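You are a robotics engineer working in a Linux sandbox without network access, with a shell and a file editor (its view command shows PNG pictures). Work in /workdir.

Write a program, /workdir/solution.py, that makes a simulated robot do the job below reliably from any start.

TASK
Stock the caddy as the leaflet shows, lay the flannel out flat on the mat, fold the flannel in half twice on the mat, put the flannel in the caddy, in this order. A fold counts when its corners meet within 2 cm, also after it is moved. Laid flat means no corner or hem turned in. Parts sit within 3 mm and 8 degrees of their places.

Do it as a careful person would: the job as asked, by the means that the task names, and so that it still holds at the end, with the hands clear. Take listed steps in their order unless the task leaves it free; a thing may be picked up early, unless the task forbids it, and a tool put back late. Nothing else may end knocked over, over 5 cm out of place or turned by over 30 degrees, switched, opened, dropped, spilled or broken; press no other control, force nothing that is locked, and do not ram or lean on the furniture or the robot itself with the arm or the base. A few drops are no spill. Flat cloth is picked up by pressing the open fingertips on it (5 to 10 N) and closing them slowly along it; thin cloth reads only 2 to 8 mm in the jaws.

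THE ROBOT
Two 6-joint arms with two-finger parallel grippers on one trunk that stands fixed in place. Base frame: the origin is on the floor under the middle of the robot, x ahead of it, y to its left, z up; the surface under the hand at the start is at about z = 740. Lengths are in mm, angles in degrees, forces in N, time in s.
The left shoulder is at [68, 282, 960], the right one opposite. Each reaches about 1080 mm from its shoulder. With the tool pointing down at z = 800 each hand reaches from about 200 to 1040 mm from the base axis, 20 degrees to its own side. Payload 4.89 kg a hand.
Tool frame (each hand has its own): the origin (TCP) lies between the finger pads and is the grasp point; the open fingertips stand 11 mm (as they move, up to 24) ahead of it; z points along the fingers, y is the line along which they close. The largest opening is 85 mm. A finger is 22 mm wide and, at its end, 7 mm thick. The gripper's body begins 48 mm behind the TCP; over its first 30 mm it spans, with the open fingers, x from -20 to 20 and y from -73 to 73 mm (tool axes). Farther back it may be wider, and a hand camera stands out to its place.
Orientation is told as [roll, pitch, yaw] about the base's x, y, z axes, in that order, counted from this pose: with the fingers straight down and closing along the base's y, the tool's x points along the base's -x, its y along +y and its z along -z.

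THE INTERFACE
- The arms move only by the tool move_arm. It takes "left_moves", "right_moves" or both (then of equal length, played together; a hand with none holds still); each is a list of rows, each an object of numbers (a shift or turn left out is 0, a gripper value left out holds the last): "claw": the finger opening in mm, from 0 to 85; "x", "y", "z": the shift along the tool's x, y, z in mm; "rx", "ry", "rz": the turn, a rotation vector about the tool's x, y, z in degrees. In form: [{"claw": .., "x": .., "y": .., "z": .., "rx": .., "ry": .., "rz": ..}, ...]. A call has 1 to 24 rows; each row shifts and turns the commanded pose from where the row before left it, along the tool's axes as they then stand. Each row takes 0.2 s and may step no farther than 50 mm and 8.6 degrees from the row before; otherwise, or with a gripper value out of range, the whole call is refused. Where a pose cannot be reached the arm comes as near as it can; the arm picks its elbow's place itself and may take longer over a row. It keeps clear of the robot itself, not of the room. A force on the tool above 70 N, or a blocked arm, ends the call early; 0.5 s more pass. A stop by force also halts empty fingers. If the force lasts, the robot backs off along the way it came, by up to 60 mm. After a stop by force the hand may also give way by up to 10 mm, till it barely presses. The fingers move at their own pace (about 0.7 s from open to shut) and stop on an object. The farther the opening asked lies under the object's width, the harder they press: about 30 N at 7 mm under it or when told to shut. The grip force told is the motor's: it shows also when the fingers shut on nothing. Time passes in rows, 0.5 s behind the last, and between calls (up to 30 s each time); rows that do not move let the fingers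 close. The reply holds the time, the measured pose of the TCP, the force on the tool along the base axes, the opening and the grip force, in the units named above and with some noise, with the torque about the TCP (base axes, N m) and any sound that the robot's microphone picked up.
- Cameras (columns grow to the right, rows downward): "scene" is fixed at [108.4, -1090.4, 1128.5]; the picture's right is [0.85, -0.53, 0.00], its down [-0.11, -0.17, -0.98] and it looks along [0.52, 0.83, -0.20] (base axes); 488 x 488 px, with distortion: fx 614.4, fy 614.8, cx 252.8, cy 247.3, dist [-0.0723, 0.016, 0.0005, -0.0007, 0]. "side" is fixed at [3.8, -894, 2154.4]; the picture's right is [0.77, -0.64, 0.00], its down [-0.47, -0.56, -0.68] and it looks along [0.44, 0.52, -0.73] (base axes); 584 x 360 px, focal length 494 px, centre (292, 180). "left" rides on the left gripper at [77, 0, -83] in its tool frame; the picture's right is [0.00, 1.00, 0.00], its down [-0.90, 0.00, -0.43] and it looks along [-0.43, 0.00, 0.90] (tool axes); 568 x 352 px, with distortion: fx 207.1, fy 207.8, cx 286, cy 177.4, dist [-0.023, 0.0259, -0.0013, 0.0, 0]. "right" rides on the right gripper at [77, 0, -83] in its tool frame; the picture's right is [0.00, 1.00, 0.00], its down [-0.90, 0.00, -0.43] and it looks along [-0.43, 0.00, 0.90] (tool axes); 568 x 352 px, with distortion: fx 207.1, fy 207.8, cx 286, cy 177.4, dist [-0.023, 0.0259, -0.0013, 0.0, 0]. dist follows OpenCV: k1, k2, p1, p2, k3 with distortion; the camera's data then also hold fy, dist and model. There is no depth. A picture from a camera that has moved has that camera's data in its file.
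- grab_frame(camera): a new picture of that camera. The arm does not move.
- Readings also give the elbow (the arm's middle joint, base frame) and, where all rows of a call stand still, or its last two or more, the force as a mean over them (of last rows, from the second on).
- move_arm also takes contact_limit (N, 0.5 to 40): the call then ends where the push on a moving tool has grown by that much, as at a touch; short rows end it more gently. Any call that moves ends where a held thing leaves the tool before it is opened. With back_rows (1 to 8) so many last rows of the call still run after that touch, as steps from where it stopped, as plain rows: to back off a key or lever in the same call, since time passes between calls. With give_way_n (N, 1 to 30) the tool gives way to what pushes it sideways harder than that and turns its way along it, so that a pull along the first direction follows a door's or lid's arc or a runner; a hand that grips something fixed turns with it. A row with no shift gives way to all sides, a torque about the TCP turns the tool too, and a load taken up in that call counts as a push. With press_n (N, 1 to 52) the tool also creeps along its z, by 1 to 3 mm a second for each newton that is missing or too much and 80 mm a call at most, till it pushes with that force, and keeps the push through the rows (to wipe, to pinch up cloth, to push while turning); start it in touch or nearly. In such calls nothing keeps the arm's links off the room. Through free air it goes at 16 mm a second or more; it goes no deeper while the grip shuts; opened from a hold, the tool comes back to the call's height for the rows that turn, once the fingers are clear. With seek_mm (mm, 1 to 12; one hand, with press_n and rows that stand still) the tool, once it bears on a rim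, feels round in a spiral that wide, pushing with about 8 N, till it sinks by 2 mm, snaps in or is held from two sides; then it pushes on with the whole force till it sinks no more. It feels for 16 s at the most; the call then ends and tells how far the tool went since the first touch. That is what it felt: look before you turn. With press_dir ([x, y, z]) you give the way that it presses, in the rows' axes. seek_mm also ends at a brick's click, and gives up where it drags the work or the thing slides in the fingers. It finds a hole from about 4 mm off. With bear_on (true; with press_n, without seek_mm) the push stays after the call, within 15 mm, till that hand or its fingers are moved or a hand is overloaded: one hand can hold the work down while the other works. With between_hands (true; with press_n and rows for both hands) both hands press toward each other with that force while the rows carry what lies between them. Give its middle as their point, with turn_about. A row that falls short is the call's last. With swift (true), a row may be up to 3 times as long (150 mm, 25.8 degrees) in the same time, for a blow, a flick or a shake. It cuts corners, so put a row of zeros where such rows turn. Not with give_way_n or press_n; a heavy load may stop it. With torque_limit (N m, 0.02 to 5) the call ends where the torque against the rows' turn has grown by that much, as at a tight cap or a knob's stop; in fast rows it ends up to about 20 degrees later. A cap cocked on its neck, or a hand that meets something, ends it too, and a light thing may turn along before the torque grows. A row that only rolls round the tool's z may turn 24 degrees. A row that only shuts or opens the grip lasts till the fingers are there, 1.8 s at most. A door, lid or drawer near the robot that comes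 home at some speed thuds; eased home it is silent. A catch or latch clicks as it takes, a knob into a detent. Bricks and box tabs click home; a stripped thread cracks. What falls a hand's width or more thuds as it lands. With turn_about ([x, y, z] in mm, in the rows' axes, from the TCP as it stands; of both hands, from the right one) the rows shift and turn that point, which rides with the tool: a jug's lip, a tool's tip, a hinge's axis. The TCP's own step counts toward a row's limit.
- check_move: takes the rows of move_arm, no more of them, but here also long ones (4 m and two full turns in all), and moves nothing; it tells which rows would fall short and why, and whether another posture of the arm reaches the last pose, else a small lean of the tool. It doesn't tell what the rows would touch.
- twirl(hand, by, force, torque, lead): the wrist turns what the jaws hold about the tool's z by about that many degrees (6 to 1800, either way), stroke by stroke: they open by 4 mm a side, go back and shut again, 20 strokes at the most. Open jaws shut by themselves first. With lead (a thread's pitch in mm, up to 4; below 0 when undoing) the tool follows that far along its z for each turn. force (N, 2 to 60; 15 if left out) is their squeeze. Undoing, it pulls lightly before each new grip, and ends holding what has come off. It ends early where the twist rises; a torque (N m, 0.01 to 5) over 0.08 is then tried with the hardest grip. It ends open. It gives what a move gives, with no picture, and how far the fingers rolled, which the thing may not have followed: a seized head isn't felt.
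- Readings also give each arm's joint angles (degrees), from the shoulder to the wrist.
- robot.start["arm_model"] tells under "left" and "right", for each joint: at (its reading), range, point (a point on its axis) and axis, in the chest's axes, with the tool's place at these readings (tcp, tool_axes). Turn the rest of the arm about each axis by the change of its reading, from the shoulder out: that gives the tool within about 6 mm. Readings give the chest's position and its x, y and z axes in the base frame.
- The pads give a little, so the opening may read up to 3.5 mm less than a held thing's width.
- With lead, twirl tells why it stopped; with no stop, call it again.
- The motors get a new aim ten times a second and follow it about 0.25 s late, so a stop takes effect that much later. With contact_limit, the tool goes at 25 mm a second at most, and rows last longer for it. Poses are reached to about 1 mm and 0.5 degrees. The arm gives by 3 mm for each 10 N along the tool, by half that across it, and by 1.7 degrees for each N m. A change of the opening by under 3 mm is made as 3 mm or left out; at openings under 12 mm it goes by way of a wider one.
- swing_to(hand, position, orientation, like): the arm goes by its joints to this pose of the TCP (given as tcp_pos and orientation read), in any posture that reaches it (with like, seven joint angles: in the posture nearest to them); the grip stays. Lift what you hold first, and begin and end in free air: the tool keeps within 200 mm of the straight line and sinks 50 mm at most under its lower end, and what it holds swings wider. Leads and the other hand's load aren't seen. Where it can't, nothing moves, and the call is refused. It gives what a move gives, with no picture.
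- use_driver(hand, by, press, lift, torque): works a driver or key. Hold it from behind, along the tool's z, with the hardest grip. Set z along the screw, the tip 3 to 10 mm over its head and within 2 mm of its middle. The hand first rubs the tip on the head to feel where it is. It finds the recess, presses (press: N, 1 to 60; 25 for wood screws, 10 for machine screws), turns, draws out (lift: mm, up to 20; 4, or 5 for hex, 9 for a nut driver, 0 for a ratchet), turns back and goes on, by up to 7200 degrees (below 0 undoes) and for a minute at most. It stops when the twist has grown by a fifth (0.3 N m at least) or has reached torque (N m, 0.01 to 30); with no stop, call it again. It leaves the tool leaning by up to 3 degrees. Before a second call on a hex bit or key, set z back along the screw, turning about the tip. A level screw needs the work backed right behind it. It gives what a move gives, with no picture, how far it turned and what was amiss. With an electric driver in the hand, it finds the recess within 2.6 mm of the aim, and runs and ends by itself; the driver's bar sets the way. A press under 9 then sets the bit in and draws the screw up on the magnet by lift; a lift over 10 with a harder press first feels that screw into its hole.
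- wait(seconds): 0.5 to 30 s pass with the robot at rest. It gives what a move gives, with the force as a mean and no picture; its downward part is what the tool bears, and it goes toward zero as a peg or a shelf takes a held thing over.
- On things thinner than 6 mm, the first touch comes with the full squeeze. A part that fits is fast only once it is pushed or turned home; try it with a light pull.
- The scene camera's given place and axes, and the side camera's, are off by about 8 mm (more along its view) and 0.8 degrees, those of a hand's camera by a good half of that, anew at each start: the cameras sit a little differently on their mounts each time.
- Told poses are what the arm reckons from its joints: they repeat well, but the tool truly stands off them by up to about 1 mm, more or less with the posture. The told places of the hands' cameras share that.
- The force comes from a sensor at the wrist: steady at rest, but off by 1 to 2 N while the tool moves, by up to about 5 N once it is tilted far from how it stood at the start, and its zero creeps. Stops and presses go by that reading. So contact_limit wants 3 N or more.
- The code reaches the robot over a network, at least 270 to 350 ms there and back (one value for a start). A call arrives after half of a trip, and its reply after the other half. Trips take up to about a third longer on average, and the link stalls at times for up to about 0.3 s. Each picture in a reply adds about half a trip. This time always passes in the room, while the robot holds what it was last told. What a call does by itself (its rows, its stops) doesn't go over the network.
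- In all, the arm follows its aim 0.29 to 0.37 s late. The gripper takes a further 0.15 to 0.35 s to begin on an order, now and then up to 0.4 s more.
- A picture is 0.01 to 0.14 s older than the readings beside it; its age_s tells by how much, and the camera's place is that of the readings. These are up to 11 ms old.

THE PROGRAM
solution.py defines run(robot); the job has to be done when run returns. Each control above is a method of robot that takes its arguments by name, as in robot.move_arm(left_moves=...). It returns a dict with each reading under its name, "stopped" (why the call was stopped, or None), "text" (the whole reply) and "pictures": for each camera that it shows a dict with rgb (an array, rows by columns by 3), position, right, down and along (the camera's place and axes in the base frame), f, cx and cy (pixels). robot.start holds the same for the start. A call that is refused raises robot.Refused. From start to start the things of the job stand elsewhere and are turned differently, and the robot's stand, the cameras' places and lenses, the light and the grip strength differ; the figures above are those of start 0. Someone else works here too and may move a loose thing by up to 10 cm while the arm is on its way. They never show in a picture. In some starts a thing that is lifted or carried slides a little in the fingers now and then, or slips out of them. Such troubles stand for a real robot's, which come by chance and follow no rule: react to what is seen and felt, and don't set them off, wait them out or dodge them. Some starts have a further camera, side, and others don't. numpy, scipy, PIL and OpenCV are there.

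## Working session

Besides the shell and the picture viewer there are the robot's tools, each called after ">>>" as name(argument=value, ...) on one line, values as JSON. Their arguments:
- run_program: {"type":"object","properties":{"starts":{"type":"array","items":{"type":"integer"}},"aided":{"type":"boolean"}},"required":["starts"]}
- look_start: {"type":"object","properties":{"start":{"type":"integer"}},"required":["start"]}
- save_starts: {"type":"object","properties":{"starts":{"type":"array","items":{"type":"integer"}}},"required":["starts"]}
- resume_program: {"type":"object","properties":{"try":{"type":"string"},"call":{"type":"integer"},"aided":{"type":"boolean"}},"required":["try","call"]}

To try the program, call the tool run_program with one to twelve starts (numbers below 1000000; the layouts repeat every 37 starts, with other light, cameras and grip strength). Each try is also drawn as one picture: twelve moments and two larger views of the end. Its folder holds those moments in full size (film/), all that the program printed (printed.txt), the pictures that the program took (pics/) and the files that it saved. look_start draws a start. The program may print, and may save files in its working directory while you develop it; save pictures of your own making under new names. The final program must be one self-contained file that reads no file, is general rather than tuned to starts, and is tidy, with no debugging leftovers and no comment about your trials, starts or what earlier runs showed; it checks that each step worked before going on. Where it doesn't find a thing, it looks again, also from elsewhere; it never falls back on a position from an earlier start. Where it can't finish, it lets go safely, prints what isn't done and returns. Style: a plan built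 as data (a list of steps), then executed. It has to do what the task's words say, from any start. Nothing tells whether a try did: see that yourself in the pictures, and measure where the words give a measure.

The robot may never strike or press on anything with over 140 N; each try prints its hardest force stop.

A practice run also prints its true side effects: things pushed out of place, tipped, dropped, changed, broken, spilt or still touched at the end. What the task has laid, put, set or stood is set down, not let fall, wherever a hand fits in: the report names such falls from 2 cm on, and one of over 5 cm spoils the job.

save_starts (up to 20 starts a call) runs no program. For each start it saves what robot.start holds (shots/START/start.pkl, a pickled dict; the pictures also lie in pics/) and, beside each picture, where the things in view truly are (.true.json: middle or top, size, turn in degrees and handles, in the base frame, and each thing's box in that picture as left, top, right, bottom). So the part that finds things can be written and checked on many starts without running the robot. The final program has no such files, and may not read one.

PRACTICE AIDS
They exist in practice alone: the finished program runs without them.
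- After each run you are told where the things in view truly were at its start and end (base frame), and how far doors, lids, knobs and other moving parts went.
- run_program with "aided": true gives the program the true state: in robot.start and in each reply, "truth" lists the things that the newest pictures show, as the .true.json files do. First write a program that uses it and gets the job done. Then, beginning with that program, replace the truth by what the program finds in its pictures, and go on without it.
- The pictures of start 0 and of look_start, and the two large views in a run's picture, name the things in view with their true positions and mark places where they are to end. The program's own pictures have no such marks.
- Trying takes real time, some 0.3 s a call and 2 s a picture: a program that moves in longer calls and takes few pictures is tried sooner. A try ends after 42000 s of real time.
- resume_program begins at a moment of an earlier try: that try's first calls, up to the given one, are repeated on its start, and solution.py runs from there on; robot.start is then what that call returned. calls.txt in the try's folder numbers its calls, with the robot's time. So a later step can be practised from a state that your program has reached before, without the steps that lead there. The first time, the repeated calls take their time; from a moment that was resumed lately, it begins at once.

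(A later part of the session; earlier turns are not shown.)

View /workdir/v/a.png

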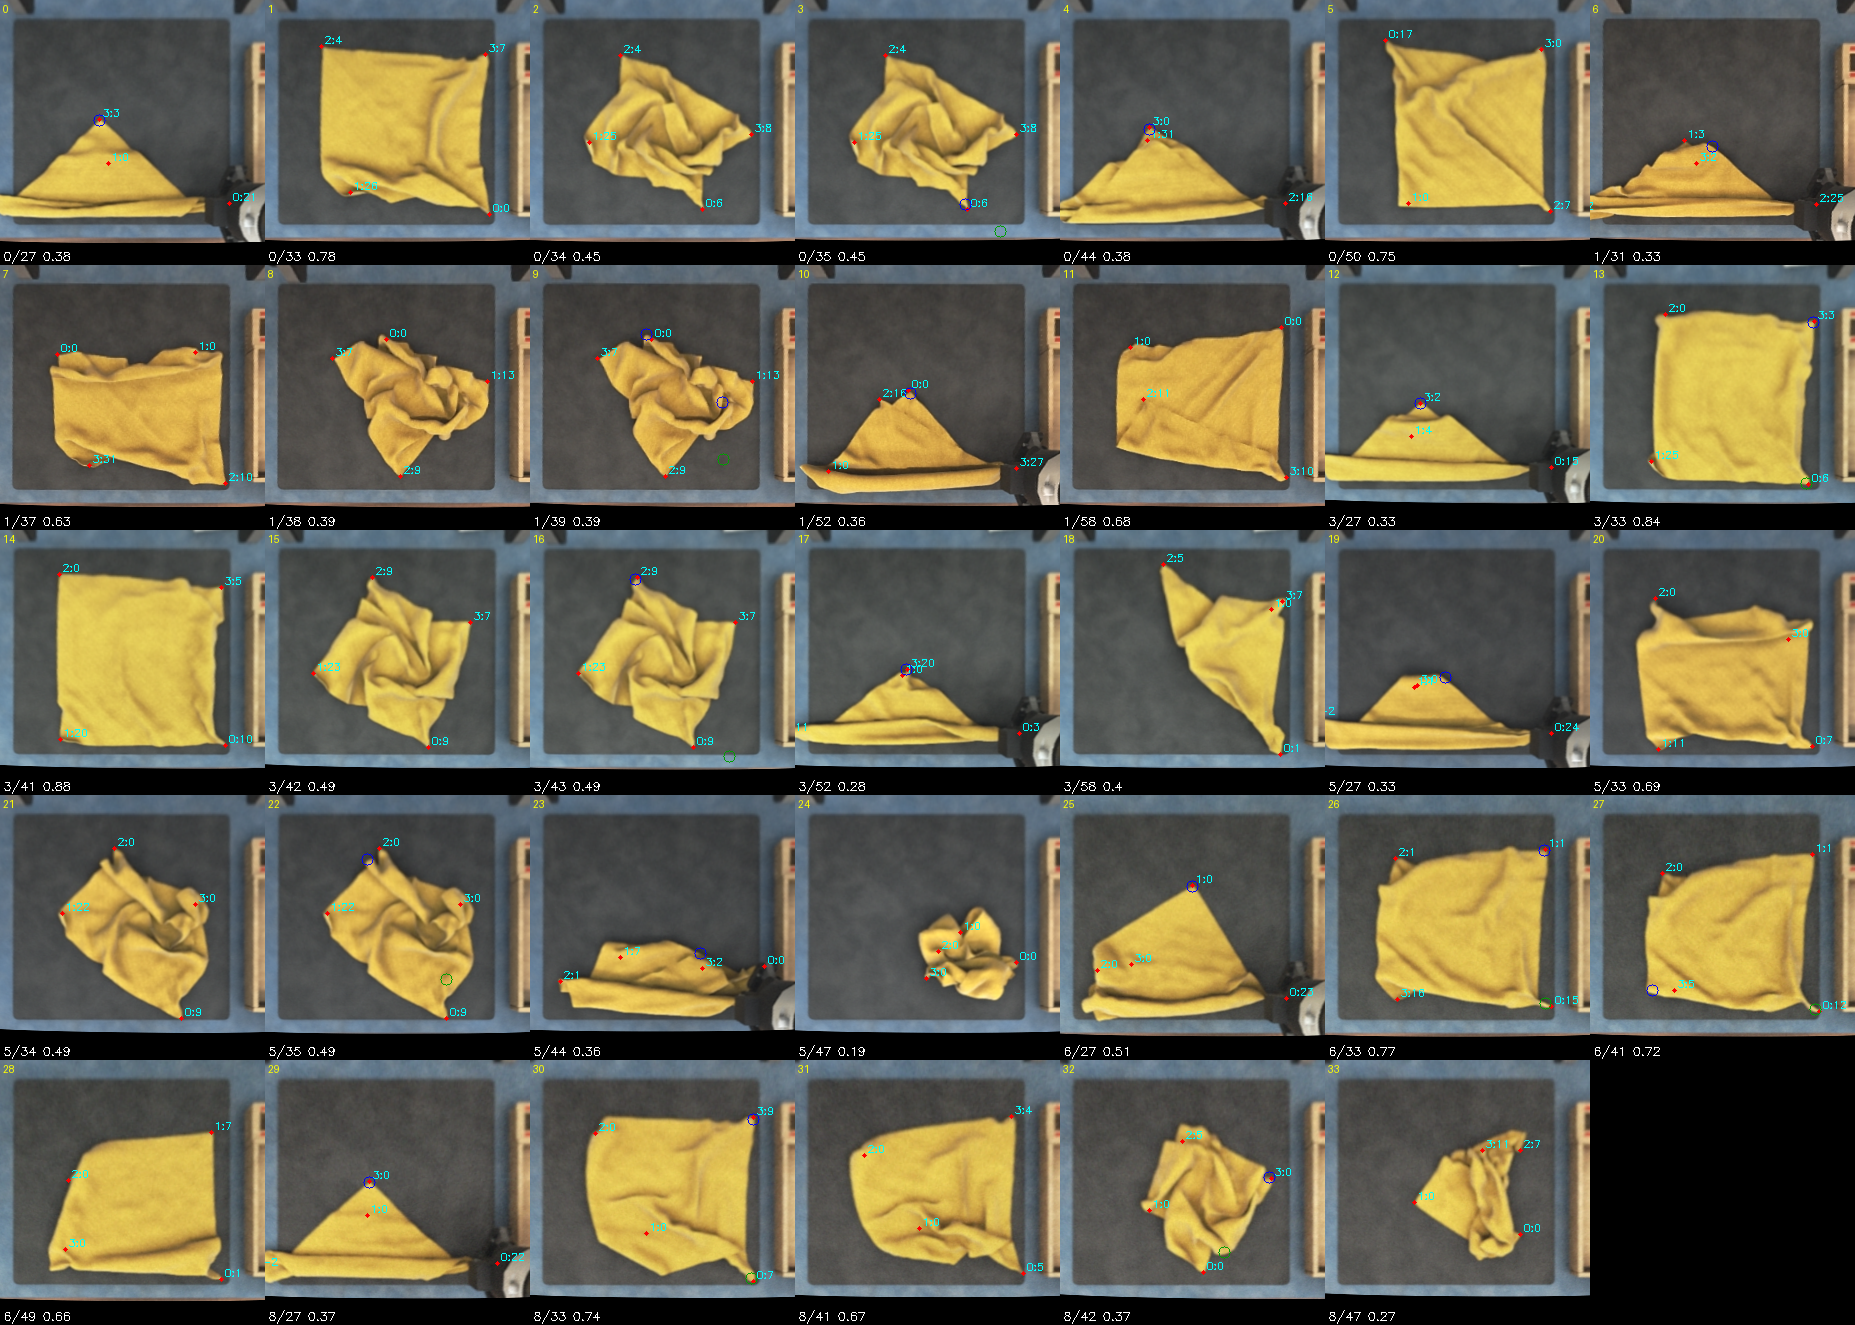

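```bash
cd /workdir && cat src/a_core.py
```

```text
"""Stock the polishing caddy, then spread the flannel, fold it twice and put it in the caddy.

Lengths are in mm, angles in degrees, places in the base frame. A hand's pose is the vector
[x, y, z, lean_x, lean_y, yaw]: the tool is turned by yaw about the vertical and then leant, so
that the fingers point toward (lean_x, lean_y) by as many degrees as that vector is long.
"""
import itertools
from functools import cached_property, lru_cache
from typing import NamedTuple
import pickle, time  #D

import cv2
import numpy as np
from scipy import ndimage, optimize, spatial
from scipy.spatial.transform import Rotation

HANDS = ("left", "right")
UP = np.array([0.0, 0.0, 1.0])
TOOL_DOWN = np.diag([-1.0, 1.0, -1.0])
PAD_WIDTH = 22.0
_LOG = open("log.txt", "w")  #D
_PICS = []  #D
np.set_printoptions(precision=1, suppress=True, linewidth=200)  #D
def log(*a):  #D
    print(*[round(float(x), 2) if isinstance(x, (float, np.floating)) else x for x in a], file=_LOG); _LOG.flush()  #D


class Mishap(Exception):
    """A thing is not where it was thought to be; a new look and a new try may help."""


class Failed(Exception):
    """A step could not be done."""


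# ---------------------------------------------------------------- geometry

def heading(angle):
    return np.array([np.cos(np.radians(angle)), np.sin(np.radians(angle))])


def bearing(vector):
    return float(np.degrees(np.arctan2(vector[1], vector[0])))


def wrap(angle, period=360.0):
    return (angle + period / 2) % period - period / 2


def norm(vector):
    return np.linalg.norm(vector, axis=-1)


def unit(vector):
    return np.asarray(vector, float) / max(norm(vector), 1e-9)


def across(vector):
    """The plane vector turned a quarter turn to the left."""
    return np.array([-vector[1], vector[0]])


def at_height(point, z):
    return np.array([point[0], point[1], z], float)


def pose(point, yaw=0.0, lean=(0.0, 0.0)):
    return np.array([*point[:3], *lean, yaw], float)


def shifted(q, offset):
    return q + np.array([*offset, 0.0, 0.0, 0.0])


def at_least(q, z):
    return shifted(q, max(0.0, z - q[2]) * UP)


def lean_matrix(lean):
    return Rotation.from_rotvec([lean[1], -lean[0], 0.0], degrees=True).as_matrix()


def tool_axes(q):
    return lean_matrix(q[3:5]) @ turn_matrix("z", q[5]) @ TOOL_DOWN


def downward(q):
    """The downward direction in the tool's axes."""
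    return (-tool_axes(q)[2]).tolist()


def turn_matrix(axis, angle):
    return Rotation.from_euler(axis, angle, degrees=True).as_matrix()


def frame(point, axes=np.eye(3)):
    return np.block([[axes, np.array(point, float)[:, None]], [np.zeros((1, 3)), np.ones((1, 1))]])


def level_frame(place, z=0.0):
    """The frame at a place [x, y, yaw] of the table."""
    return frame(at_height(place, z), turn_matrix("z", place[2]))


def carried(matrix, points):
    return np.asarray(points, float) @ matrix[:3, :3].T + matrix[:3, 3]


def pose_of(tool):
    """The pose of a hand whose tool has this frame."""
    lean = unit(tool[:2, 2]) * np.degrees(np.arccos(np.clip(-tool[2, 2], -1, 1)))
    return pose(tool[:3, 3], bearing((lean_matrix(lean).T @ tool[:3, :3] @ TOOL_DOWN)[:, 0]), lean)


def tip_ahead(opening):
    """How far the fingertips stand ahead of the TCP; the linkage swings them forward as they shut."""
    return np.sqrt(57.15 ** 2 - (opening / 2 - 5.1) ** 2) - 32.8


# ---------------------------------------------------------------- the arms

SIDE = {"left": 1.0, "right": -1.0}
UPPER_ARM, FOREARM, WRIST_SIDE, WRIST_AHEAD, WRIST_TO_TCP = 425.0, 392.0, 134.0, 100.0, 242.0


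def shoulder(hand):
    return np.array([60.0, 420.0 * SIDE[hand], 960.0])


class Posture:
    """Where the joints of an arm lie for a pose of its hand."""

    def __init__(self, hand, q):
        axes, base, side = tool_axes(q), shoulder(hand), SIDE[hand]
        self.wrist = q[:3] - WRIST_TO_TCP * axes[:, 2]
        flat = (self.wrist - base)[:2]
        self.azimuth = bearing(flat) + side * np.degrees(np.arcsin(min(1.0, WRIST_SIDE / norm(flat))))
        ahead, normal = at_height(heading(self.azimuth), 0), at_height(heading(self.azimuth + 90), 0)
        link = np.cross(axes[:, 2], normal)
        self.regular = norm(link)
        link = unit(link)
        self.inner_wrist = self.wrist - WRIST_AHEAD * link
        self.forearm_end = self.inner_wrist + side * WRIST_SIDE * normal
        out, rise = (self.forearm_end - base) @ ahead, self.forearm_end[2] - base[2]
        span = np.hypot(out, rise)
        self.spare = min(UPPER_ARM + FOREARM - span, span - 200.0)
        cosine = (UPPER_ARM ** 2 + span ** 2 - FOREARM ** 2) / (2 * UPPER_ARM * span)
        lift = np.arctan2(rise, out) + np.arccos(np.clip(cosine, -1, 1))
        self.elbow = base + UPPER_ARM * (np.cos(lift) * ahead + np.sin(lift) * UP)
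        self.roll = np.degrees(np.arctan2(np.cross(-link, axes[:, 0]) @ axes[:, 2], -link @ axes[:, 0]))
        self.roll += 360 * np.round((self.azimuth - q[5] - self.roll) / 360)

    def underside(self):
        """Points under the wrist's joints."""
        disc = np.insert(45 * heading(np.arange(0, 360, 45)).T, 2, -62, axis=1)
        return np.vstack([joint + disc for joint in (self.wrist, self.inner_wrist, self.forearm_end)])

    def fine(self, spare=10.0):
        return self.spare >= spare and abs(self.roll) <= 170 and self.regular > 0.3


def leant_to_reach(hand, point, yaw, ahead=0.0, toward=None, least=0.0):
    """The pose with this point so far ahead of the TCP, and with the smallest lean that the arm reaches.

    It leans away from the shoulder, or else along the bearing toward."""
    if toward is None:
        toward = bearing(point - shoulder(hand))
    for tilt in np.arange(least, 75.0, 2.0):
        q = pose(point, yaw, tilt * heading(toward))
        q = shifted(q, -ahead * tool_axes(q)[:, 2])
        if Posture(hand, q).spare >= 10:
            break
    return q


# ---------------------------------------------------------------- pictures

class View:
    """A picture of a hand's camera, with the camera's frame and lens and with the frame and opening of the hand."""

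    def __init__(self, data, hand, tool, opening):
        self.rgb, self.hand, self.tool, self.opening = data["rgb"].astype(np.float32), hand, tool, opening
        self.told = frame(data["position"], Rotation.from_matrix(np.column_stack([data["right"], data["down"], data["along"]])).as_matrix())
        self.lens = np.array([[data["f"], 0, data["cx"]], [0, data.get("fy", data["f"]), data["cy"]], [0, 0, 1]], float)
        self.dist = np.array(data.get("dist", np.zeros(5)), float)
        self.mount(np.zeros(6))

    @cached_property
    def tones(self):
        """For each pixel: log red over green, log blue over green, and log green."""
        red, green, blue = np.moveaxis(np.log(cv2.GaussianBlur(self.rgb, (0, 0), 0.6) + 2), -1, 0)
        return np.stack([red - green, blue - green, green], -1)

    def mount(self, error):
        """Correct the told place by the shift and the turn with which the camera sits on its mount."""
        self.position = carried(self.told, error[:3])
        self.axes = self.told[:3, :3] @ Rotation.from_rotvec(error[3:], degrees=True).as_matrix()

    def shows(self, points):
        """Which of the points lie within the picture and not behind the fingers."""
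        pixels = self.project(points)
        inside = (pixels > 4).all(-1) & (pixels < np.array(self.rgb.shape[1::-1]) - 5).all(-1)
        eye, ray = (self.position - self.tool[:3, 3]) @ self.tool[:3, :3], (np.asarray(points, float) - self.position) @ self.tool[:3, :3]
        _, y, z = np.moveaxis(eye + ray * (eye[0] - PAD_WIDTH / 2) / np.maximum(-ray[..., :1], 1e-6), -1, 0)
        behind = tip_ahead(self.opening) + 4 - z
        between = (np.abs(y) < 0.85 * self.opening / 2 - 3) & (z > -35)
        return inside & ((behind < 0) | between | (np.abs(y) > self.opening / 2 + 14 + behind))

    def project(self, points):
        """Pixels of the points; far outside the picture for those that the camera cannot see."""
        local = (np.asarray(points, float) - self.position) @ self.axes
        depth = np.maximum(local[..., 2], 1e-3)
        x, y = local[..., 0] / depth, local[..., 1] / depth
        r2 = np.minimum(x * x + y * y, 4.0)
        k1, k2, p1, p2, k3 = self.dist
        gain = 1 + r2 * (k1 + r2 * (k2 + r2 * k3))
        u = x * gain + 2 * p1 * x * y + p2 * (r2 + 2 * x * x)
        v = y * gain + p1 * (r2 + 2 * y * y) + 2 * p2 * x * y
        pixels = np.stack([u, v], -1) * self.lens.diagonal()[:2] + self.lens[:2, 2]
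        return np.where(r2[..., None] < 4.0, pixels, -1000.0)

    def rays(self, pixels):
        pixels = np.asarray(pixels, float)
        ideal = cv2.undistortPoints(pixels.reshape(-1, 1, 2), self.lens, self.dist).reshape(-1, 2)
        rays = np.column_stack([ideal, np.ones(len(ideal))]) @ self.axes.T
        return (rays / norm(rays)[:, None]).reshape(*pixels.shape[:-1], 3)

    def on_plane(self, pixels, point, normal=UP):
        rays = self.rays(pixels)
        return self.position + rays * (((point - self.position) @ normal) / (rays @ normal))[..., None]

    def sample(self, image, points, outside=0.0):
        """The image's values at the pixels where a two-dimensional array of points appears."""
        pixels = self.project(points).astype(np.float32)
        return cv2.remap(image.astype(np.float32), pixels[..., 0], pixels[..., 1], cv2.INTER_LINEAR,
                         borderMode=cv2.BORDER_CONSTANT, borderValue=(outside,) * 3)

    def edge_strength(self, lines):
        """How fast the colour changes along these lines of pixels; changes of shade count less."""
        slope = slopes(self.rgb, lines)
        return norm(slope - 0.6 * slope.mean(axis=-1, keepdims=True))


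def slopes(image, lines):
    return ndimage.gaussian_filter1d(cv2.remap(image, lines[..., 0], lines[..., 1], cv2.INTER_CUBIC), 1.5, axis=1, order=1, mode="nearest")


def triangulate(eyes, points):
    """The place where the lines from the eyes through the points meet, and the widest miss."""
    rejections = [np.eye(3) - np.outer(d, d) for d in (unit(point - eye) for eye, point in zip(eyes, points))]
    place = np.linalg.solve(sum(rejections), sum(r @ eye for r, eye in zip(rejections, eyes)))
    return place, max(norm(r @ (place - eye)) for r, eye in zip(rejections, eyes))


# ---------------------------------------------------------------- the robot

class Rig:
    """The robot, driven by poses in the base frame."""

    def __init__(self, robot):
        self.robot = robot
        self.reading = robot.start
        self.aim = {hand: self.pose(hand) for hand in HANDS}
        self.mounts = {hand: np.zeros(6) for hand in HANDS}
        self.eyes = {}

    def tool(self, hand):
        axes = Rotation.from_euler("xyz", self.reading[hand + "_orientation"], degrees=True).as_matrix() @ TOOL_DOWN
        return frame(self.reading[hand + "_tcp_pos"], axes)

    def pose(self, hand, tool=None):
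        q = pose_of(self.tool(hand) if tool is None else tool)
        roll = -SIDE[hand] * self.reading[hand + "_joint angles"][6]
        q[5] += 360 * np.round((Posture(hand, q).roll - roll) / 360)
        return q

    def opening(self, hand):
        return self.reading[hand + "_opening"]

    def force(self, hand):
        return np.array(self.reading[hand + "_ft_force"], float)

    def send(self, rows, **options):
        """One call of move_arm; returns why it was stopped, or None."""
        t0 = time.time()  #D
        self.reading = self.robot.move_arm(**{hand + "_moves": moves for hand, moves in rows.items()}, **options)
        log("   t", self.reading["t"], "w", round(time.time() - t0), "n", len(list(rows.values())[0]), options or "", (self.reading["stopped"] or "")[:150], *[f"{h[0].upper()} {self.pose(h)} F{self.force(h)} o{self.opening(h)} g{self.reading[h + '_grasp_force']}" for h in rows])  #D
        return self.reading["stopped"]

    def move(self, paths, step=45.0, turn=8.4, claw=None, **options):
        """Lead the hands together through their lists of poses; returns why they were stopped, or None."""
        paths = {hand: np.vstack([self.aim[hand], path]) for hand, path in paths.items()}
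        legs = np.array([np.diff(path, axis=0) for path in paths.values()])
        turn /= 1 + max(norm(path[:, 3:5]).max() for path in paths.values()) / 200
        counts = np.maximum(norm(legs[..., :3]) / step, norm(legs[..., 3:]) / turn).max(axis=0)
        counts = np.maximum(np.ceil(counts - 1e-6), 1).astype(int)
        marks = np.concatenate([[0]] + [leg + np.arange(1, n + 1) / n for leg, n in enumerate(counts)])
        rows = {}
        for hand, path in paths.items():
            poses = np.column_stack([np.interp(marks, np.arange(len(path)), column) for column in path.T])
            rows[hand] = [row_between(a, b) for a, b in zip(poses, poses[1:])]
            if claw and hand in claw:
                rows[hand][0]["claw"] = float(claw[hand])
        calls = int(np.ceil((len(marks) - 1) / 24))
        size = int(np.ceil((len(marks) - 1) / calls))
        for first in range(0, len(marks) - 1, size):
            stopped = self.send({hand: moves[first:first + size] for hand, moves in rows.items()}, **options)
            if stopped:
                break
        for hand, path in paths.items():
            now = self.pose(hand)
            astray = norm((now - path[-1])[:3]) > 5 or norm((now - path[-1])[3:]) > 2
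            if astray and not stopped: log("   ASTRAY", hand, path[-1], [l for l in self.reading["text"].split("\n") if ":" not in l[:25]])  #D
            self.aim[hand] = now if stopped or astray or "press_n" in options else path[-1]
        return stopped

    def grip(self, openings, **options):
        """Take the jaws through their lists of openings while the arms stand still."""
        stopped = self.send({hand: [{"claw": float(w)} for w in widths] for hand, widths in openings.items()}, **options)
        if stopped or options:
            self.aim.update({hand: self.pose(hand) for hand in openings})
        return stopped

    def look(self, camera):
        reply = self.robot.grab_frame(camera=camera)
        hand = camera if camera in HANDS else "left"
        view = View(reply["pictures"][camera], hand, self.tool(hand), self.opening(hand))
        view.mount(self.mounts.get(camera, np.zeros(6)))
        if camera in self.eyes:
            view.tool = view.told @ np.linalg.inv(self.eyes[hand])
            self.aim[hand] = self.pose(hand, view.tool)
        view.index = len(_PICS); _PICS.append(dict(reply["pictures"][camera], cam=camera, mount=self.mounts.get(camera), tool=view.tool, truth=reply.get("truth"), reading={k: v for k, v in self.reading.items() if k.startswith(HANDS) or k == "t"}))  #D
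        fl = [t for t in reply.get("truth") or [] if t["name"] == "flannel"]  #D
        log("   pic", view.index, camera, *([np.array(fl[0]["own_corners"]).astype(int).tolist(), fl[0]["top_z"], fl[0]["lies_open"]] if fl else []))  #D
        return view


def row_between(a, b):
    axes = tool_axes(a)
    turn = Rotation.from_matrix(axes.T @ tool_axes(b)).as_rotvec(degrees=True)
    return dict(zip(("x", "y", "z", "rx", "ry", "rz"), map(float, [*axes.T @ (b - a)[:3], *turn])))
```

```bash
cd /workdir && cat src/c_see.py src/f_fold.py dev/exp7.py
```

```text
# ---------------------------------------------------------------- seeing the flannel

CLOTH, LAYER = 300.0, 3.0


def cloth_mask(view):
    """The pixels that show the yellow flannel."""
    rgb = cv2.GaussianBlur(view.rgb, (0, 0), 0.7)
    red, green, blue = np.moveaxis(np.log(rgb + 4), -1, 0)
    amount = (rgb[..., 0] + rgb[..., 1]) / 2 - rgb[..., 2]
    mask = ((green - blue) - 0.6 * np.abs(red - green) > 0.38) & (amount > 12)
    inner = ndimage.binary_erosion(mask, iterations=2)
    return inner | (mask & (amount > 0.45 * ndimage.maximum_filter(amount, 5)))


def outline_in(view, middle, half):
    """The flannel's outline on the level plane through middle, as plane points."""
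    points = grid(middle, (half, half), 1.0, middle[2])
    patch = ndimage.binary_opening(view.sample(cloth_mask(view), points) > 0.5)
    contours = cv2.findContours(patch.astype(np.uint8), cv2.RETR_EXTERNAL, cv2.CHAIN_APPROX_NONE)[0]
    best = max(contours, key=cv2.contourArea, default=None)
    if best is None or cv2.contourArea(best) < 600:
        raise Mishap
    return points[best[:, 0, 1], best[:, 0, 0], :2]


def extreme(points, angle, band=1.5):
    reach = points @ heading(angle)
    return points[reach > reach.max() - band].mean(axis=0)


def coverage(outline):
    """The share of the open flannel's area that this outline holds."""
    return cv2.contourArea(outline.astype(np.float32)) / CLOTH ** 2


class Tip(NamedTuple):
    """A point of the flannel's outline, and the direction from there into the cloth."""
    point: np.ndarray
    inward: float

    def refound(self, outline, reach=45.0):
        """The same tip on this outline."""
        near = outline[norm(outline - self.point) < reach]
        if len(near) < 20:
            raise Mishap
        return self._replace(point=extreme(near, self.inward + 180))


def tip_at(outline, point):
    """The tip at this point of the outline; it points along the middle between its two sides."""
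    near = outline[norm(outline - point) < 45] - point
    return Tip(point, bearing((near / np.maximum(norm(near), 10)[:, None]).sum(axis=0)))


def sharpest_tip(outline, allowed):
    """The allowed tip that has the least cloth round it."""
    contour, spots = outline.astype(np.float32), np.mgrid[-20:21:2, -20:21:2].reshape(2, -1).T
    spots = spots[norm(spots) <= 20]

    def bulk(point):
        return 1000 * (not allowed(point)) + sum(cv2.pointPolygonTest(contour, tuple(map(float, spot)), False) > 0 for spot in point + spots)

    return tip_at(outline, min(cv2.convexHull(contour)[:, 0].astype(float), key=bulk))


def corners_of(outline, yaw):
    """The corners of an outline that lies about square to the yaw: near right, far right, far left, near left."""
    return np.array([extreme(outline, yaw + angle) for angle in (225, 315, 45, 135)])


def misfit(outline, corners):
    """How far the sides between the corners are from the outline, for 30 points on each side."""
    sides = np.linspace(corners, np.roll(corners, -1, axis=0), 30, axis=1)
    return spatial.cKDTree(outline).query(sides)[0]


def best_hem(outline, favoured):
    """The right and the left end of the side that looks most like a whole hem with open cloth behind it."""
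    def flaw(yaw):
        right, left = corners_of(outline, yaw)[[0, 3]]
        along = unit(left - right)
        square = (right + left) / 2 + CLOTH * np.array([[0, -0.5], [1, -0.5], [1, 0.5], [0, 0.5]]) @ [-across(along), along]
        gaps, fading = misfit(outline, square), np.linspace(1, 0, 30)
        ends = np.abs(norm(left - right) - CLOTH)
        return gaps[3].mean() + gaps[0] @ fading / 15 + gaps[2] @ fading[::-1] / 15 + ends / 3 - 2 * along @ heading(favoured + 90)

    yaw = min(np.arange(0, 360, 10), key=flaw)
    log("BEST", yaw, [round(flaw(yaw + k * 90), 1) for k in range(4)])  #D
    return corners_of(outline, yaw)[[0, 3]]


# ---------------------------------------------------------------- handling the flannel

FINGERTIPS = tip_ahead(0.0)
STRADDLE, BITE, PINCH_FORCE = 50.0, 18.0, 5.0
HOME = np.array([30.0, 30.0]) - np.array(MAT_SIZE) / 2
HANG, THROW, SWING, STIFFNESS = 287.0, 230.0, 96.0, 0.75
CLEAR = pose((600, -120, 950), 20)


class Hem(NamedTuple):
    """One of the two hems that run from the mat's near right corner: its direction, and the direction into the cloth."""
    along: float
    inward: float

    @property
    def sense(self):
        return int(np.sign(self.inward - self.along))


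NEAR_HEM, RIGHT_HEM = Hem(90.0, 0.0), Hem(0.0, 90.0)


def tilts(poses):
    return np.array([norm(poses[hand][3:5]) for hand in HANDS])


class Folder:
    """Spreads the flannel, folds it and puts it away."""

    def __init__(self, rig, bench):
        self.rig, self.bench = rig, bench
        self.reversed = dict.fromkeys(HANDS, 0.0)

    @property
    def yaw(self):
        return self.bench.mat[2]

    def on_mat(self, spot, rise=0.0):
        return at_height(placed(spot, self.bench.mat), MAT_TOP + rise)

    def over_mat(self, point):
        return (np.abs(turn_matrix("z", -self.yaw)[:2, :2] @ (point - self.bench.mat[:2])) < np.array(MAT_SIZE) / 2 + 5).all()

    def fingertips(self, hand):
        q = self.rig.aim[hand]
        return q[:3] + FINGERTIPS * tool_axes(q)[:, 2]

    def span(self):
        return norm(self.fingertips("left") - self.fingertips("right"))

    def holds(self, hand):
        return 0.6 < self.rig.opening(hand) < 20

    def go(self, paths, **options):
        """Move the hands, and make sure that they get there."""
        stopped = self.rig.move(paths, **options)
        if stopped or any(norm((self.rig.aim[hand] - path[-1])[:3]) > 15 for hand, path in paths.items()):
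            log("SHORT", stopped)  #D
            raise Mishap

    def carry(self, paths, **options):
        """Move the hands, and make sure that they still hold the flannel."""
        self.go(paths, **options)
        if not all(map(self.holds, paths)):
            log("LOST")  #D
            raise Mishap

    def outline(self, hand, spot, half):
        return outline_in(self.rig.look(hand), at_height(spot, MAT_TOP + LAYER), half)

    def overview(self, hands=HANDS):
        """The flannel's outline, seen from high above the mat; of the hands only these move."""
        goals = {"left": leant_to_reach("left", self.on_mat((-25, -15), 345), 0.0), "right": CLEAR}
        self.go({hand: [at_least(self.rig.aim[hand], 880), goals[hand]] for hand in hands}, claw={"left": 85})
        log("OVERVIEW")  #D
        return self.outline("left", self.bench.mat, 300)

    # -- taking hold and letting go

    def take(self, tips, bite=BITE, least=0.0, yaws=None):
        """Look closely at each hand's tip, set a fingertip on either side of it and pinch it up."""
        rig, yaws = self.rig, {"left": 0.0, "right": 45.0, **(yaws or {})}

        def over(hand, tip, rise):
            point = at_height(tip.point + bite * heading(tip.inward), MAT_TOP + 4 + rise)
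            toward = tip.inward + 180 * (heading(tip.inward) @ (point - shoulder(hand))[:2] < 0)
            yaw = yaws[hand] + wrap(tip.inward - yaws[hand], 180)
            return leant_to_reach(hand, point, yaw, tip_ahead(STRADDLE), toward, least)

        self.go({hand: [at_least(rig.aim[hand], 880), over(hand, tip, 130), over(hand, tip, 75)] for hand, tip in tips.items()},
                claw=dict.fromkeys(tips, STRADDLE))
        for hand, tip in tips.items():
            old = tip  #D
            tip = tip.refound(self.outline(hand, tip.point, 90))
            log("PINCH", hand, old.point, tip.point, tip.inward, norm(over(hand, tip, 0)[3:5]))  #D
            rig.move({hand: [over(hand, tip, rise) for rise in (45, 15, 0)]})
            rig.grip({hand: STRADDLE * np.array([1, 1, 1, 0.6, 0.3, 0, 0])}, press_n=PINCH_FORCE, press_dir=downward(rig.aim[hand]))
            rig.look(hand)  #D
            self.reversed[hand] = 180.0 * (abs(wrap(tip.inward - rig.aim[hand][5])) > 90)
            self.carry({hand: [shifted(rig.aim[hand], 12 * UP)]})

    def take_hem(self, hem, outline, bite=BITE, least=0.0, yaws=None):
        corners = corners_of(outline, self.yaw)
        along = bearing(corners[hem.sense] - corners[0])
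        self.take({"right": Tip(corners[0], along + 45 * hem.sense), "left": Tip(corners[hem.sense], along + 135 * hem.sense)}, bite, least, yaws)

    def let_go(self, hands):
        """Press the pinched corners on the ground and open the fingers on them, which draws the pinch out again."""
        rig = self.rig
        rig.grip({hand: [0, 0, 0, 0, 18, 18, 32, 32, 42, 42, STRADDLE] for hand in hands}, press_n=4.0)
        rig.move({hand: [shifted(rig.aim[hand], 70 * UP)] for hand in hands}, step=35)
        for hand in hands: rig.look(hand)  #D

    def put_down(self):
        """Bring down on the mat whatever the hands still hold, and open them."""
        rig, span = self.rig, np.clip(self.span(), 150, 270)
        if any(map(self.holds, HANDS)):
            stations = [self.holding(NEAR_HEM, span, 140, 250), self.holding(NEAR_HEM, span, 60, 20)]
            rig.move({hand: [at_least(rig.aim[hand], 880)] + [poses[hand] for poses in stations] for hand in HANDS}, step=35)
        rig.grip({hand: [STRADDLE] for hand in HANDS})

    # -- holding it with both hands

    def held(self, hand, point, inward, least=0.0):
        """The pose in which the hand holds its tip at this point, with the cloth toward inward."""
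        return leant_to_reach(hand, point, wrap(inward - self.reversed[hand]), FINGERTIPS, least=least)

    def stretched(self, middle, along, span, splay, leans=(0.0, 0.0)):
        """The poses in which the hands hold the ends of a line; the tips are turned off that line by splay."""
        half = at_height(span / 2 * heading(along), 0)

        def poses(left, right):
            return {"left": self.held("left", middle + half, along + 180 - splay, left), "right": self.held("right", middle - half, along + splay, right)}

        left, right = tilts(poses(*leans))
        if abs(along) < 45:  # The left arm reaches over the right hand, which has to pass between its wrist and its elbow.
            right = max(right, left + 14 * min(1.0, (middle[2] - MAT_TOP) / 100))
            left = max(left, right - 32)
        return poses(left, right)

    def holding(self, hem, span, ahead, rise, leans=(0.0, 0.0), splay=45.0):
        """The poses in which the hands hold the hem, so far ahead of its place at the mat's edge."""
        middle = self.on_mat(HOME + ahead * heading(hem.inward) + span / 2 * heading(hem.along), rise)
        return self.stretched(middle, self.yaw + hem.along, span, splay * hem.sense, leans)

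    def follow(self, stations, **options):
        self.carry({hand: [poses[hand] for poses in stations] for hand in HANDS}, **options)

    def stretch(self, hem, poses, span, most):
        """Widen the span until the cloth between the hands is just taut; poses(span) tells where the hands are."""
        rig, along, pulls = self.rig, at_height(heading(self.yaw + hem.along), 0), []
        for span in np.arange(span, max(span + 1, most), 6.0):
            self.follow([poses(span)] * 3)
            pulls.append((rig.force("right") - rig.force("left")) @ along / 2)
            if pulls[-1] - pulls[0] > 1.0:
                break
        log("STRETCH", span, np.round(np.array(pulls) - pulls[0], 1).tolist())  #D
        return span - max(pulls[-1] - pulls[0] - 0.8, 0) / STIFFNESS

    def lay(self, hem, hang=HANG, splay=45.0, stops=(0.0,)):
        """Lift the held edge, pull it taut, swing the flannel out over the mat and draw it back down."""
        span, height = self.span() - 10, hang + 25
        leans = tilts(self.holding(hem, span + 20, THROW, height, splay=splay))

        def poses(span, ahead=THROW, rise=height, share=1.0):
            return self.holding(hem, span, ahead, rise, share * leans, splay)

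        self.follow([poses(span, 60, 150, 0.3), poses(span)], step=35)
        span = self.stretch(hem, poses, span, min(span + 70, 310 if hem == RIGHT_HEM else 430))
        self.rig.look("scene")  #D
        log("LAY", hem.along, span, leans)  #D
        self.follow([poses(span)] * 2 + [poses(span, THROW - SWING), poses(span), poses(span, THROW - 8, height - 46),
                                         poses(span, THROW - 110, 0.55 * hang, 0.6), poses(span, stops[0] + 45, 45, 0)]
                    + [poses(span, ahead, 8, 0) for ahead in stops], step=49.5)

    # -- spreading

    def draw_out(self, tip):
        """Lift the flannel by this tip and draw it across the mat; returns its tail, which comes to lie by the right hand."""
        def along_diagonal(ahead, rise):
            return self.held("left", self.on_mat(HOME + (0, 15) + ahead * heading(45), rise), self.yaw + 225)

        self.take({"left": tip}, bite=15.0)
        self.carry({"left": [shifted(self.rig.aim["left"], 150 * UP)] + [along_diagonal(-35, 435)] * 5}, step=40)
        self.rig.look("scene")  #D
        self.carry({"left": [along_diagonal(15, 385), along_diagonal(250, 170), along_diagonal(385, 25)]}, step=35)
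        self.go({"right": [leant_to_reach("right", self.on_mat(HOME - 10, 190), 45.0)]}, claw={"right": STRADDLE})
        outline = self.outline("right", self.on_mat(HOME + 60), 170)
        return tip_at(outline, extreme(outline, self.yaw + 225))

    def open_up(self, outline):
        """Get the heaped flannel by two neighbouring corners and lay it out."""
        tip = sharpest_tip(outline, self.over_mat)
        for _ in range(3):
            tip = self.draw_out(tip)
            log("TAIL", tip.point, tip.inward, norm(tip.point - self.fingertips("left")[:2]))  #D
            if norm(tip.point - self.fingertips("left")[:2]) > 325:
                break
            self.put_down_left()
        else:
            raise Mishap
        self.take({"right": tip})
        for _ in range(2):
            self.lay(NEAR_HEM, hang=240.0, splay=0.0, stops=(-40.0, -15.0, 10.0))
            self.let_go(["left"])
            outline = self.overview(["left"])
            self.take({"left": tip_at(outline, extreme(outline, self.yaw - 20))})
            log("SPAN", self.span())  #D
            if self.span() < 315:
                break
        self.lay(RIGHT_HEM)
        self.let_go(HANDS)

    def put_down_left(self):
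        self.rig.grip({"left": [STRADDLE]})
        self.go({"left": [shifted(self.rig.aim["left"], 80 * UP)], "right": [CLEAR]})

    def slide(self, outline, ends, hem):
        """Press on the flannel's middle and move it so that the side between these ends comes to be this hem."""
        rig, pivot = self.rig, outline.mean(axis=0)
        turn = wrap(self.yaw + hem.inward + 90 - bearing(ends[1] - ends[0]))
        goal = self.on_mat(HOME - 8 * heading(hem.inward) + 142 * heading(hem.along))[:2] + turn_matrix("z", turn)[:2, :2] @ (pivot - ends.mean(axis=0))
        log("SLIDE", turn, pivot, goal)  #D
        if abs(turn) < 15 and norm(goal - pivot) < 30:
            return outline

        def pressing(point, yaw, rise=0.0):
            return pose(at_height(point, MAT_TOP + 6 + tip_ahead(85) + rise), yaw)

        centre = self.on_mat((0, 15))
        self.go({"left": [pressing(pivot, -turn / 2, rise) for rise in (100, 20, 0)]})
        rig.move({"left": [pressing(pivot, -turn / 2)] * 5 + [pressing(centre, -turn / 2), pressing(centre, turn / 2), pressing(goal, turn / 2)]}, step=25, press_n=4.0)
        return self.overview()

    def lay_again(self, outline, favoured):
        """Take the half open flannel by its best hem and lay it out; returns the hem as which that was laid."""
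        ends = best_hem(outline, favoured)
        hem = min((NEAR_HEM, RIGHT_HEM), key=lambda hem: abs(wrap(self.yaw + hem.inward + 90 - bearing(ends[1] - ends[0]))))
        self.take_hem(hem, self.slide(outline, ends, hem))
        self.lay(hem)
        self.let_go(HANDS)
        return hem

    def is_flat(self, outline):
        corners = corners_of(outline, self.yaw)
        sides, stray = norm(corners - np.roll(corners, -1, axis=0)), misfit(outline, corners).max()
        log("FLAT?", coverage(outline), sides, stray)  #D
        return np.abs(sides - CLOTH).max() < 18 and stray < 14

    def spread(self):
        hem = RIGHT_HEM
        for _ in range(8):
            try:
                outline = self.overview()
                if self.is_flat(outline):
                    return outline
                if self.rig.reading["t"] > LIMIT: raise Failed  #D
                if coverage(outline) < 0.6:
                    hem = RIGHT_HEM
                    self.open_up(outline)
                else:
                    hem = self.lay_again(outline, self.yaw + hem.inward + 180)
            except Mishap:
                where()  #D
                self.put_down()
        raise Failed("the flannel would not lie flat")

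    # -- folding

    def fold(self, hem, outline, bite, least):
        """Lift the flannel by the hem, lay its lower half down backward and bring the upper half back over it."""
        rig, inset, leans = self.rig, bite / np.sqrt(2), (least, least)
        self.take_hem(hem, outline, bite, least, {"left": self.yaw + hem.along + 135 * hem.sense})
        span = self.span() - 10

        def poses(span, ahead=-10.0, rise=HANG + 25):
            return self.holding(hem, span, ahead, rise, leans)

        self.follow([poses(span, 25, 150), poses(span)], step=30)
        span = self.stretch(hem, poses, span, span + 40)
        rig.look("scene")  #D
        self.follow([poses(span, ahead, rise) for ahead, rise in ((-10, HANG + 10), (45, HANG - 30), (160, 160), (95, 115), (70, 75))], step=25)
        guesses = {hand: Tip(self.on_mat(HOME + 12 * heading(hem.inward) + along * heading(hem.along))[:2], self.yaw + hem.along + splay * hem.sense)
                   for hand, along, splay in (("right", -inset, 45), ("left", span + inset, 135))}
        right, left = (tip.refound(self.outline(hand, tip.point, 110), 60).point for hand, tip in guesses.items())
        log("GOALS", right, left, right - guesses["right"].point, left - guesses["left"].point, span, norm(right - left))  #D
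        along = bearing(left - right)

        def landing(ahead, rise):
            middle = (right + left) / 2 + (inset + ahead) * heading(along + 90 * hem.sense)
            return self.stretched(at_height(middle, MAT_TOP + rise), along, span, 45 * hem.sense, leans)

        self.follow([landing(20, 45), landing(0, 12)], step=15)
        for hand in HANDS: rig.look(hand)  #D
        self.let_go(HANDS)
        outline = self.overview()
        corners = corners_of(outline, self.yaw)  #D
        log("FOLDED", norm(corners - np.roll(corners, -1, axis=0)), misfit(outline, corners).max())  #D
        return outline

    def stow(self, outline):
        rig, bench = self.rig, self.bench
        self.go({"left": [PARKED["left"]]})
        self.take({"right": Tip(corners_of(outline, self.yaw)[0], self.yaw + 45)}, bite=28.0)

        def over_tray(ahead, rise):
            return self.held("right", at_height(bench.in_caddy(TRAY_MIDDLE + ahead * heading(45)), TRAY_FLOOR + rise), bench.caddy[2] + 45)

        lift = [self.held("right", self.fingertips("right") + way, self.yaw + 45) for way in ((25, 25, 100), (35, 35, 240))]
        self.carry({"right": lift + [over_tray(110, 250)] * 4}, step=25)
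        rig.look("scene")  #D
        self.carry({"right": [over_tray(110, 190), over_tray(40, 130), over_tray(-45, 55), over_tray(-72, 16)]}, step=20)
        self.let_go(["right"])
        rig.move({"right": [pose(at_height(bench.in_caddy(TRAY_MIDDLE), 950))]}, claw={"right": 85})
        log("STOWED")  #D
        rig.look("right")


LIMIT = 250


def where():
    import traceback
    log("MISHAP", " < ".join(f"{f.name}:{f.lineno}" for f in traceback.extract_tb(__import__("sys").exc_info()[2])))


def run(robot):
    rig, bench = Rig(robot), Bench()
    stocker, folder = Stocker(rig, bench), Folder(rig, bench)
    bench.search = lambda *a: None
    try:
        stocker.survey()
        log("STATE", dict(mounts={k: v.tolist() for k, v in rig.mounts.items()}, mat=list(map(float, bench.mat)), caddy=list(map(float, bench.caddy)), eyes={k: v.tolist() for k, v in rig.eyes.items()}))
        outline = folder.spread()
        if rig.reading["t"] < LIMIT:
            outline = folder.fold(RIGHT_HEM, outline, 18.0, 0.0)
            outline = folder.fold(NEAR_HEM, outline, 24.0, 14.0)
            folder.stow(outline)
    except (Mishap, Failed):
        where()
        rig.look("scene")
    finally:
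        pickle.dump(_PICS, open("pics.pkl", "wb"))
```

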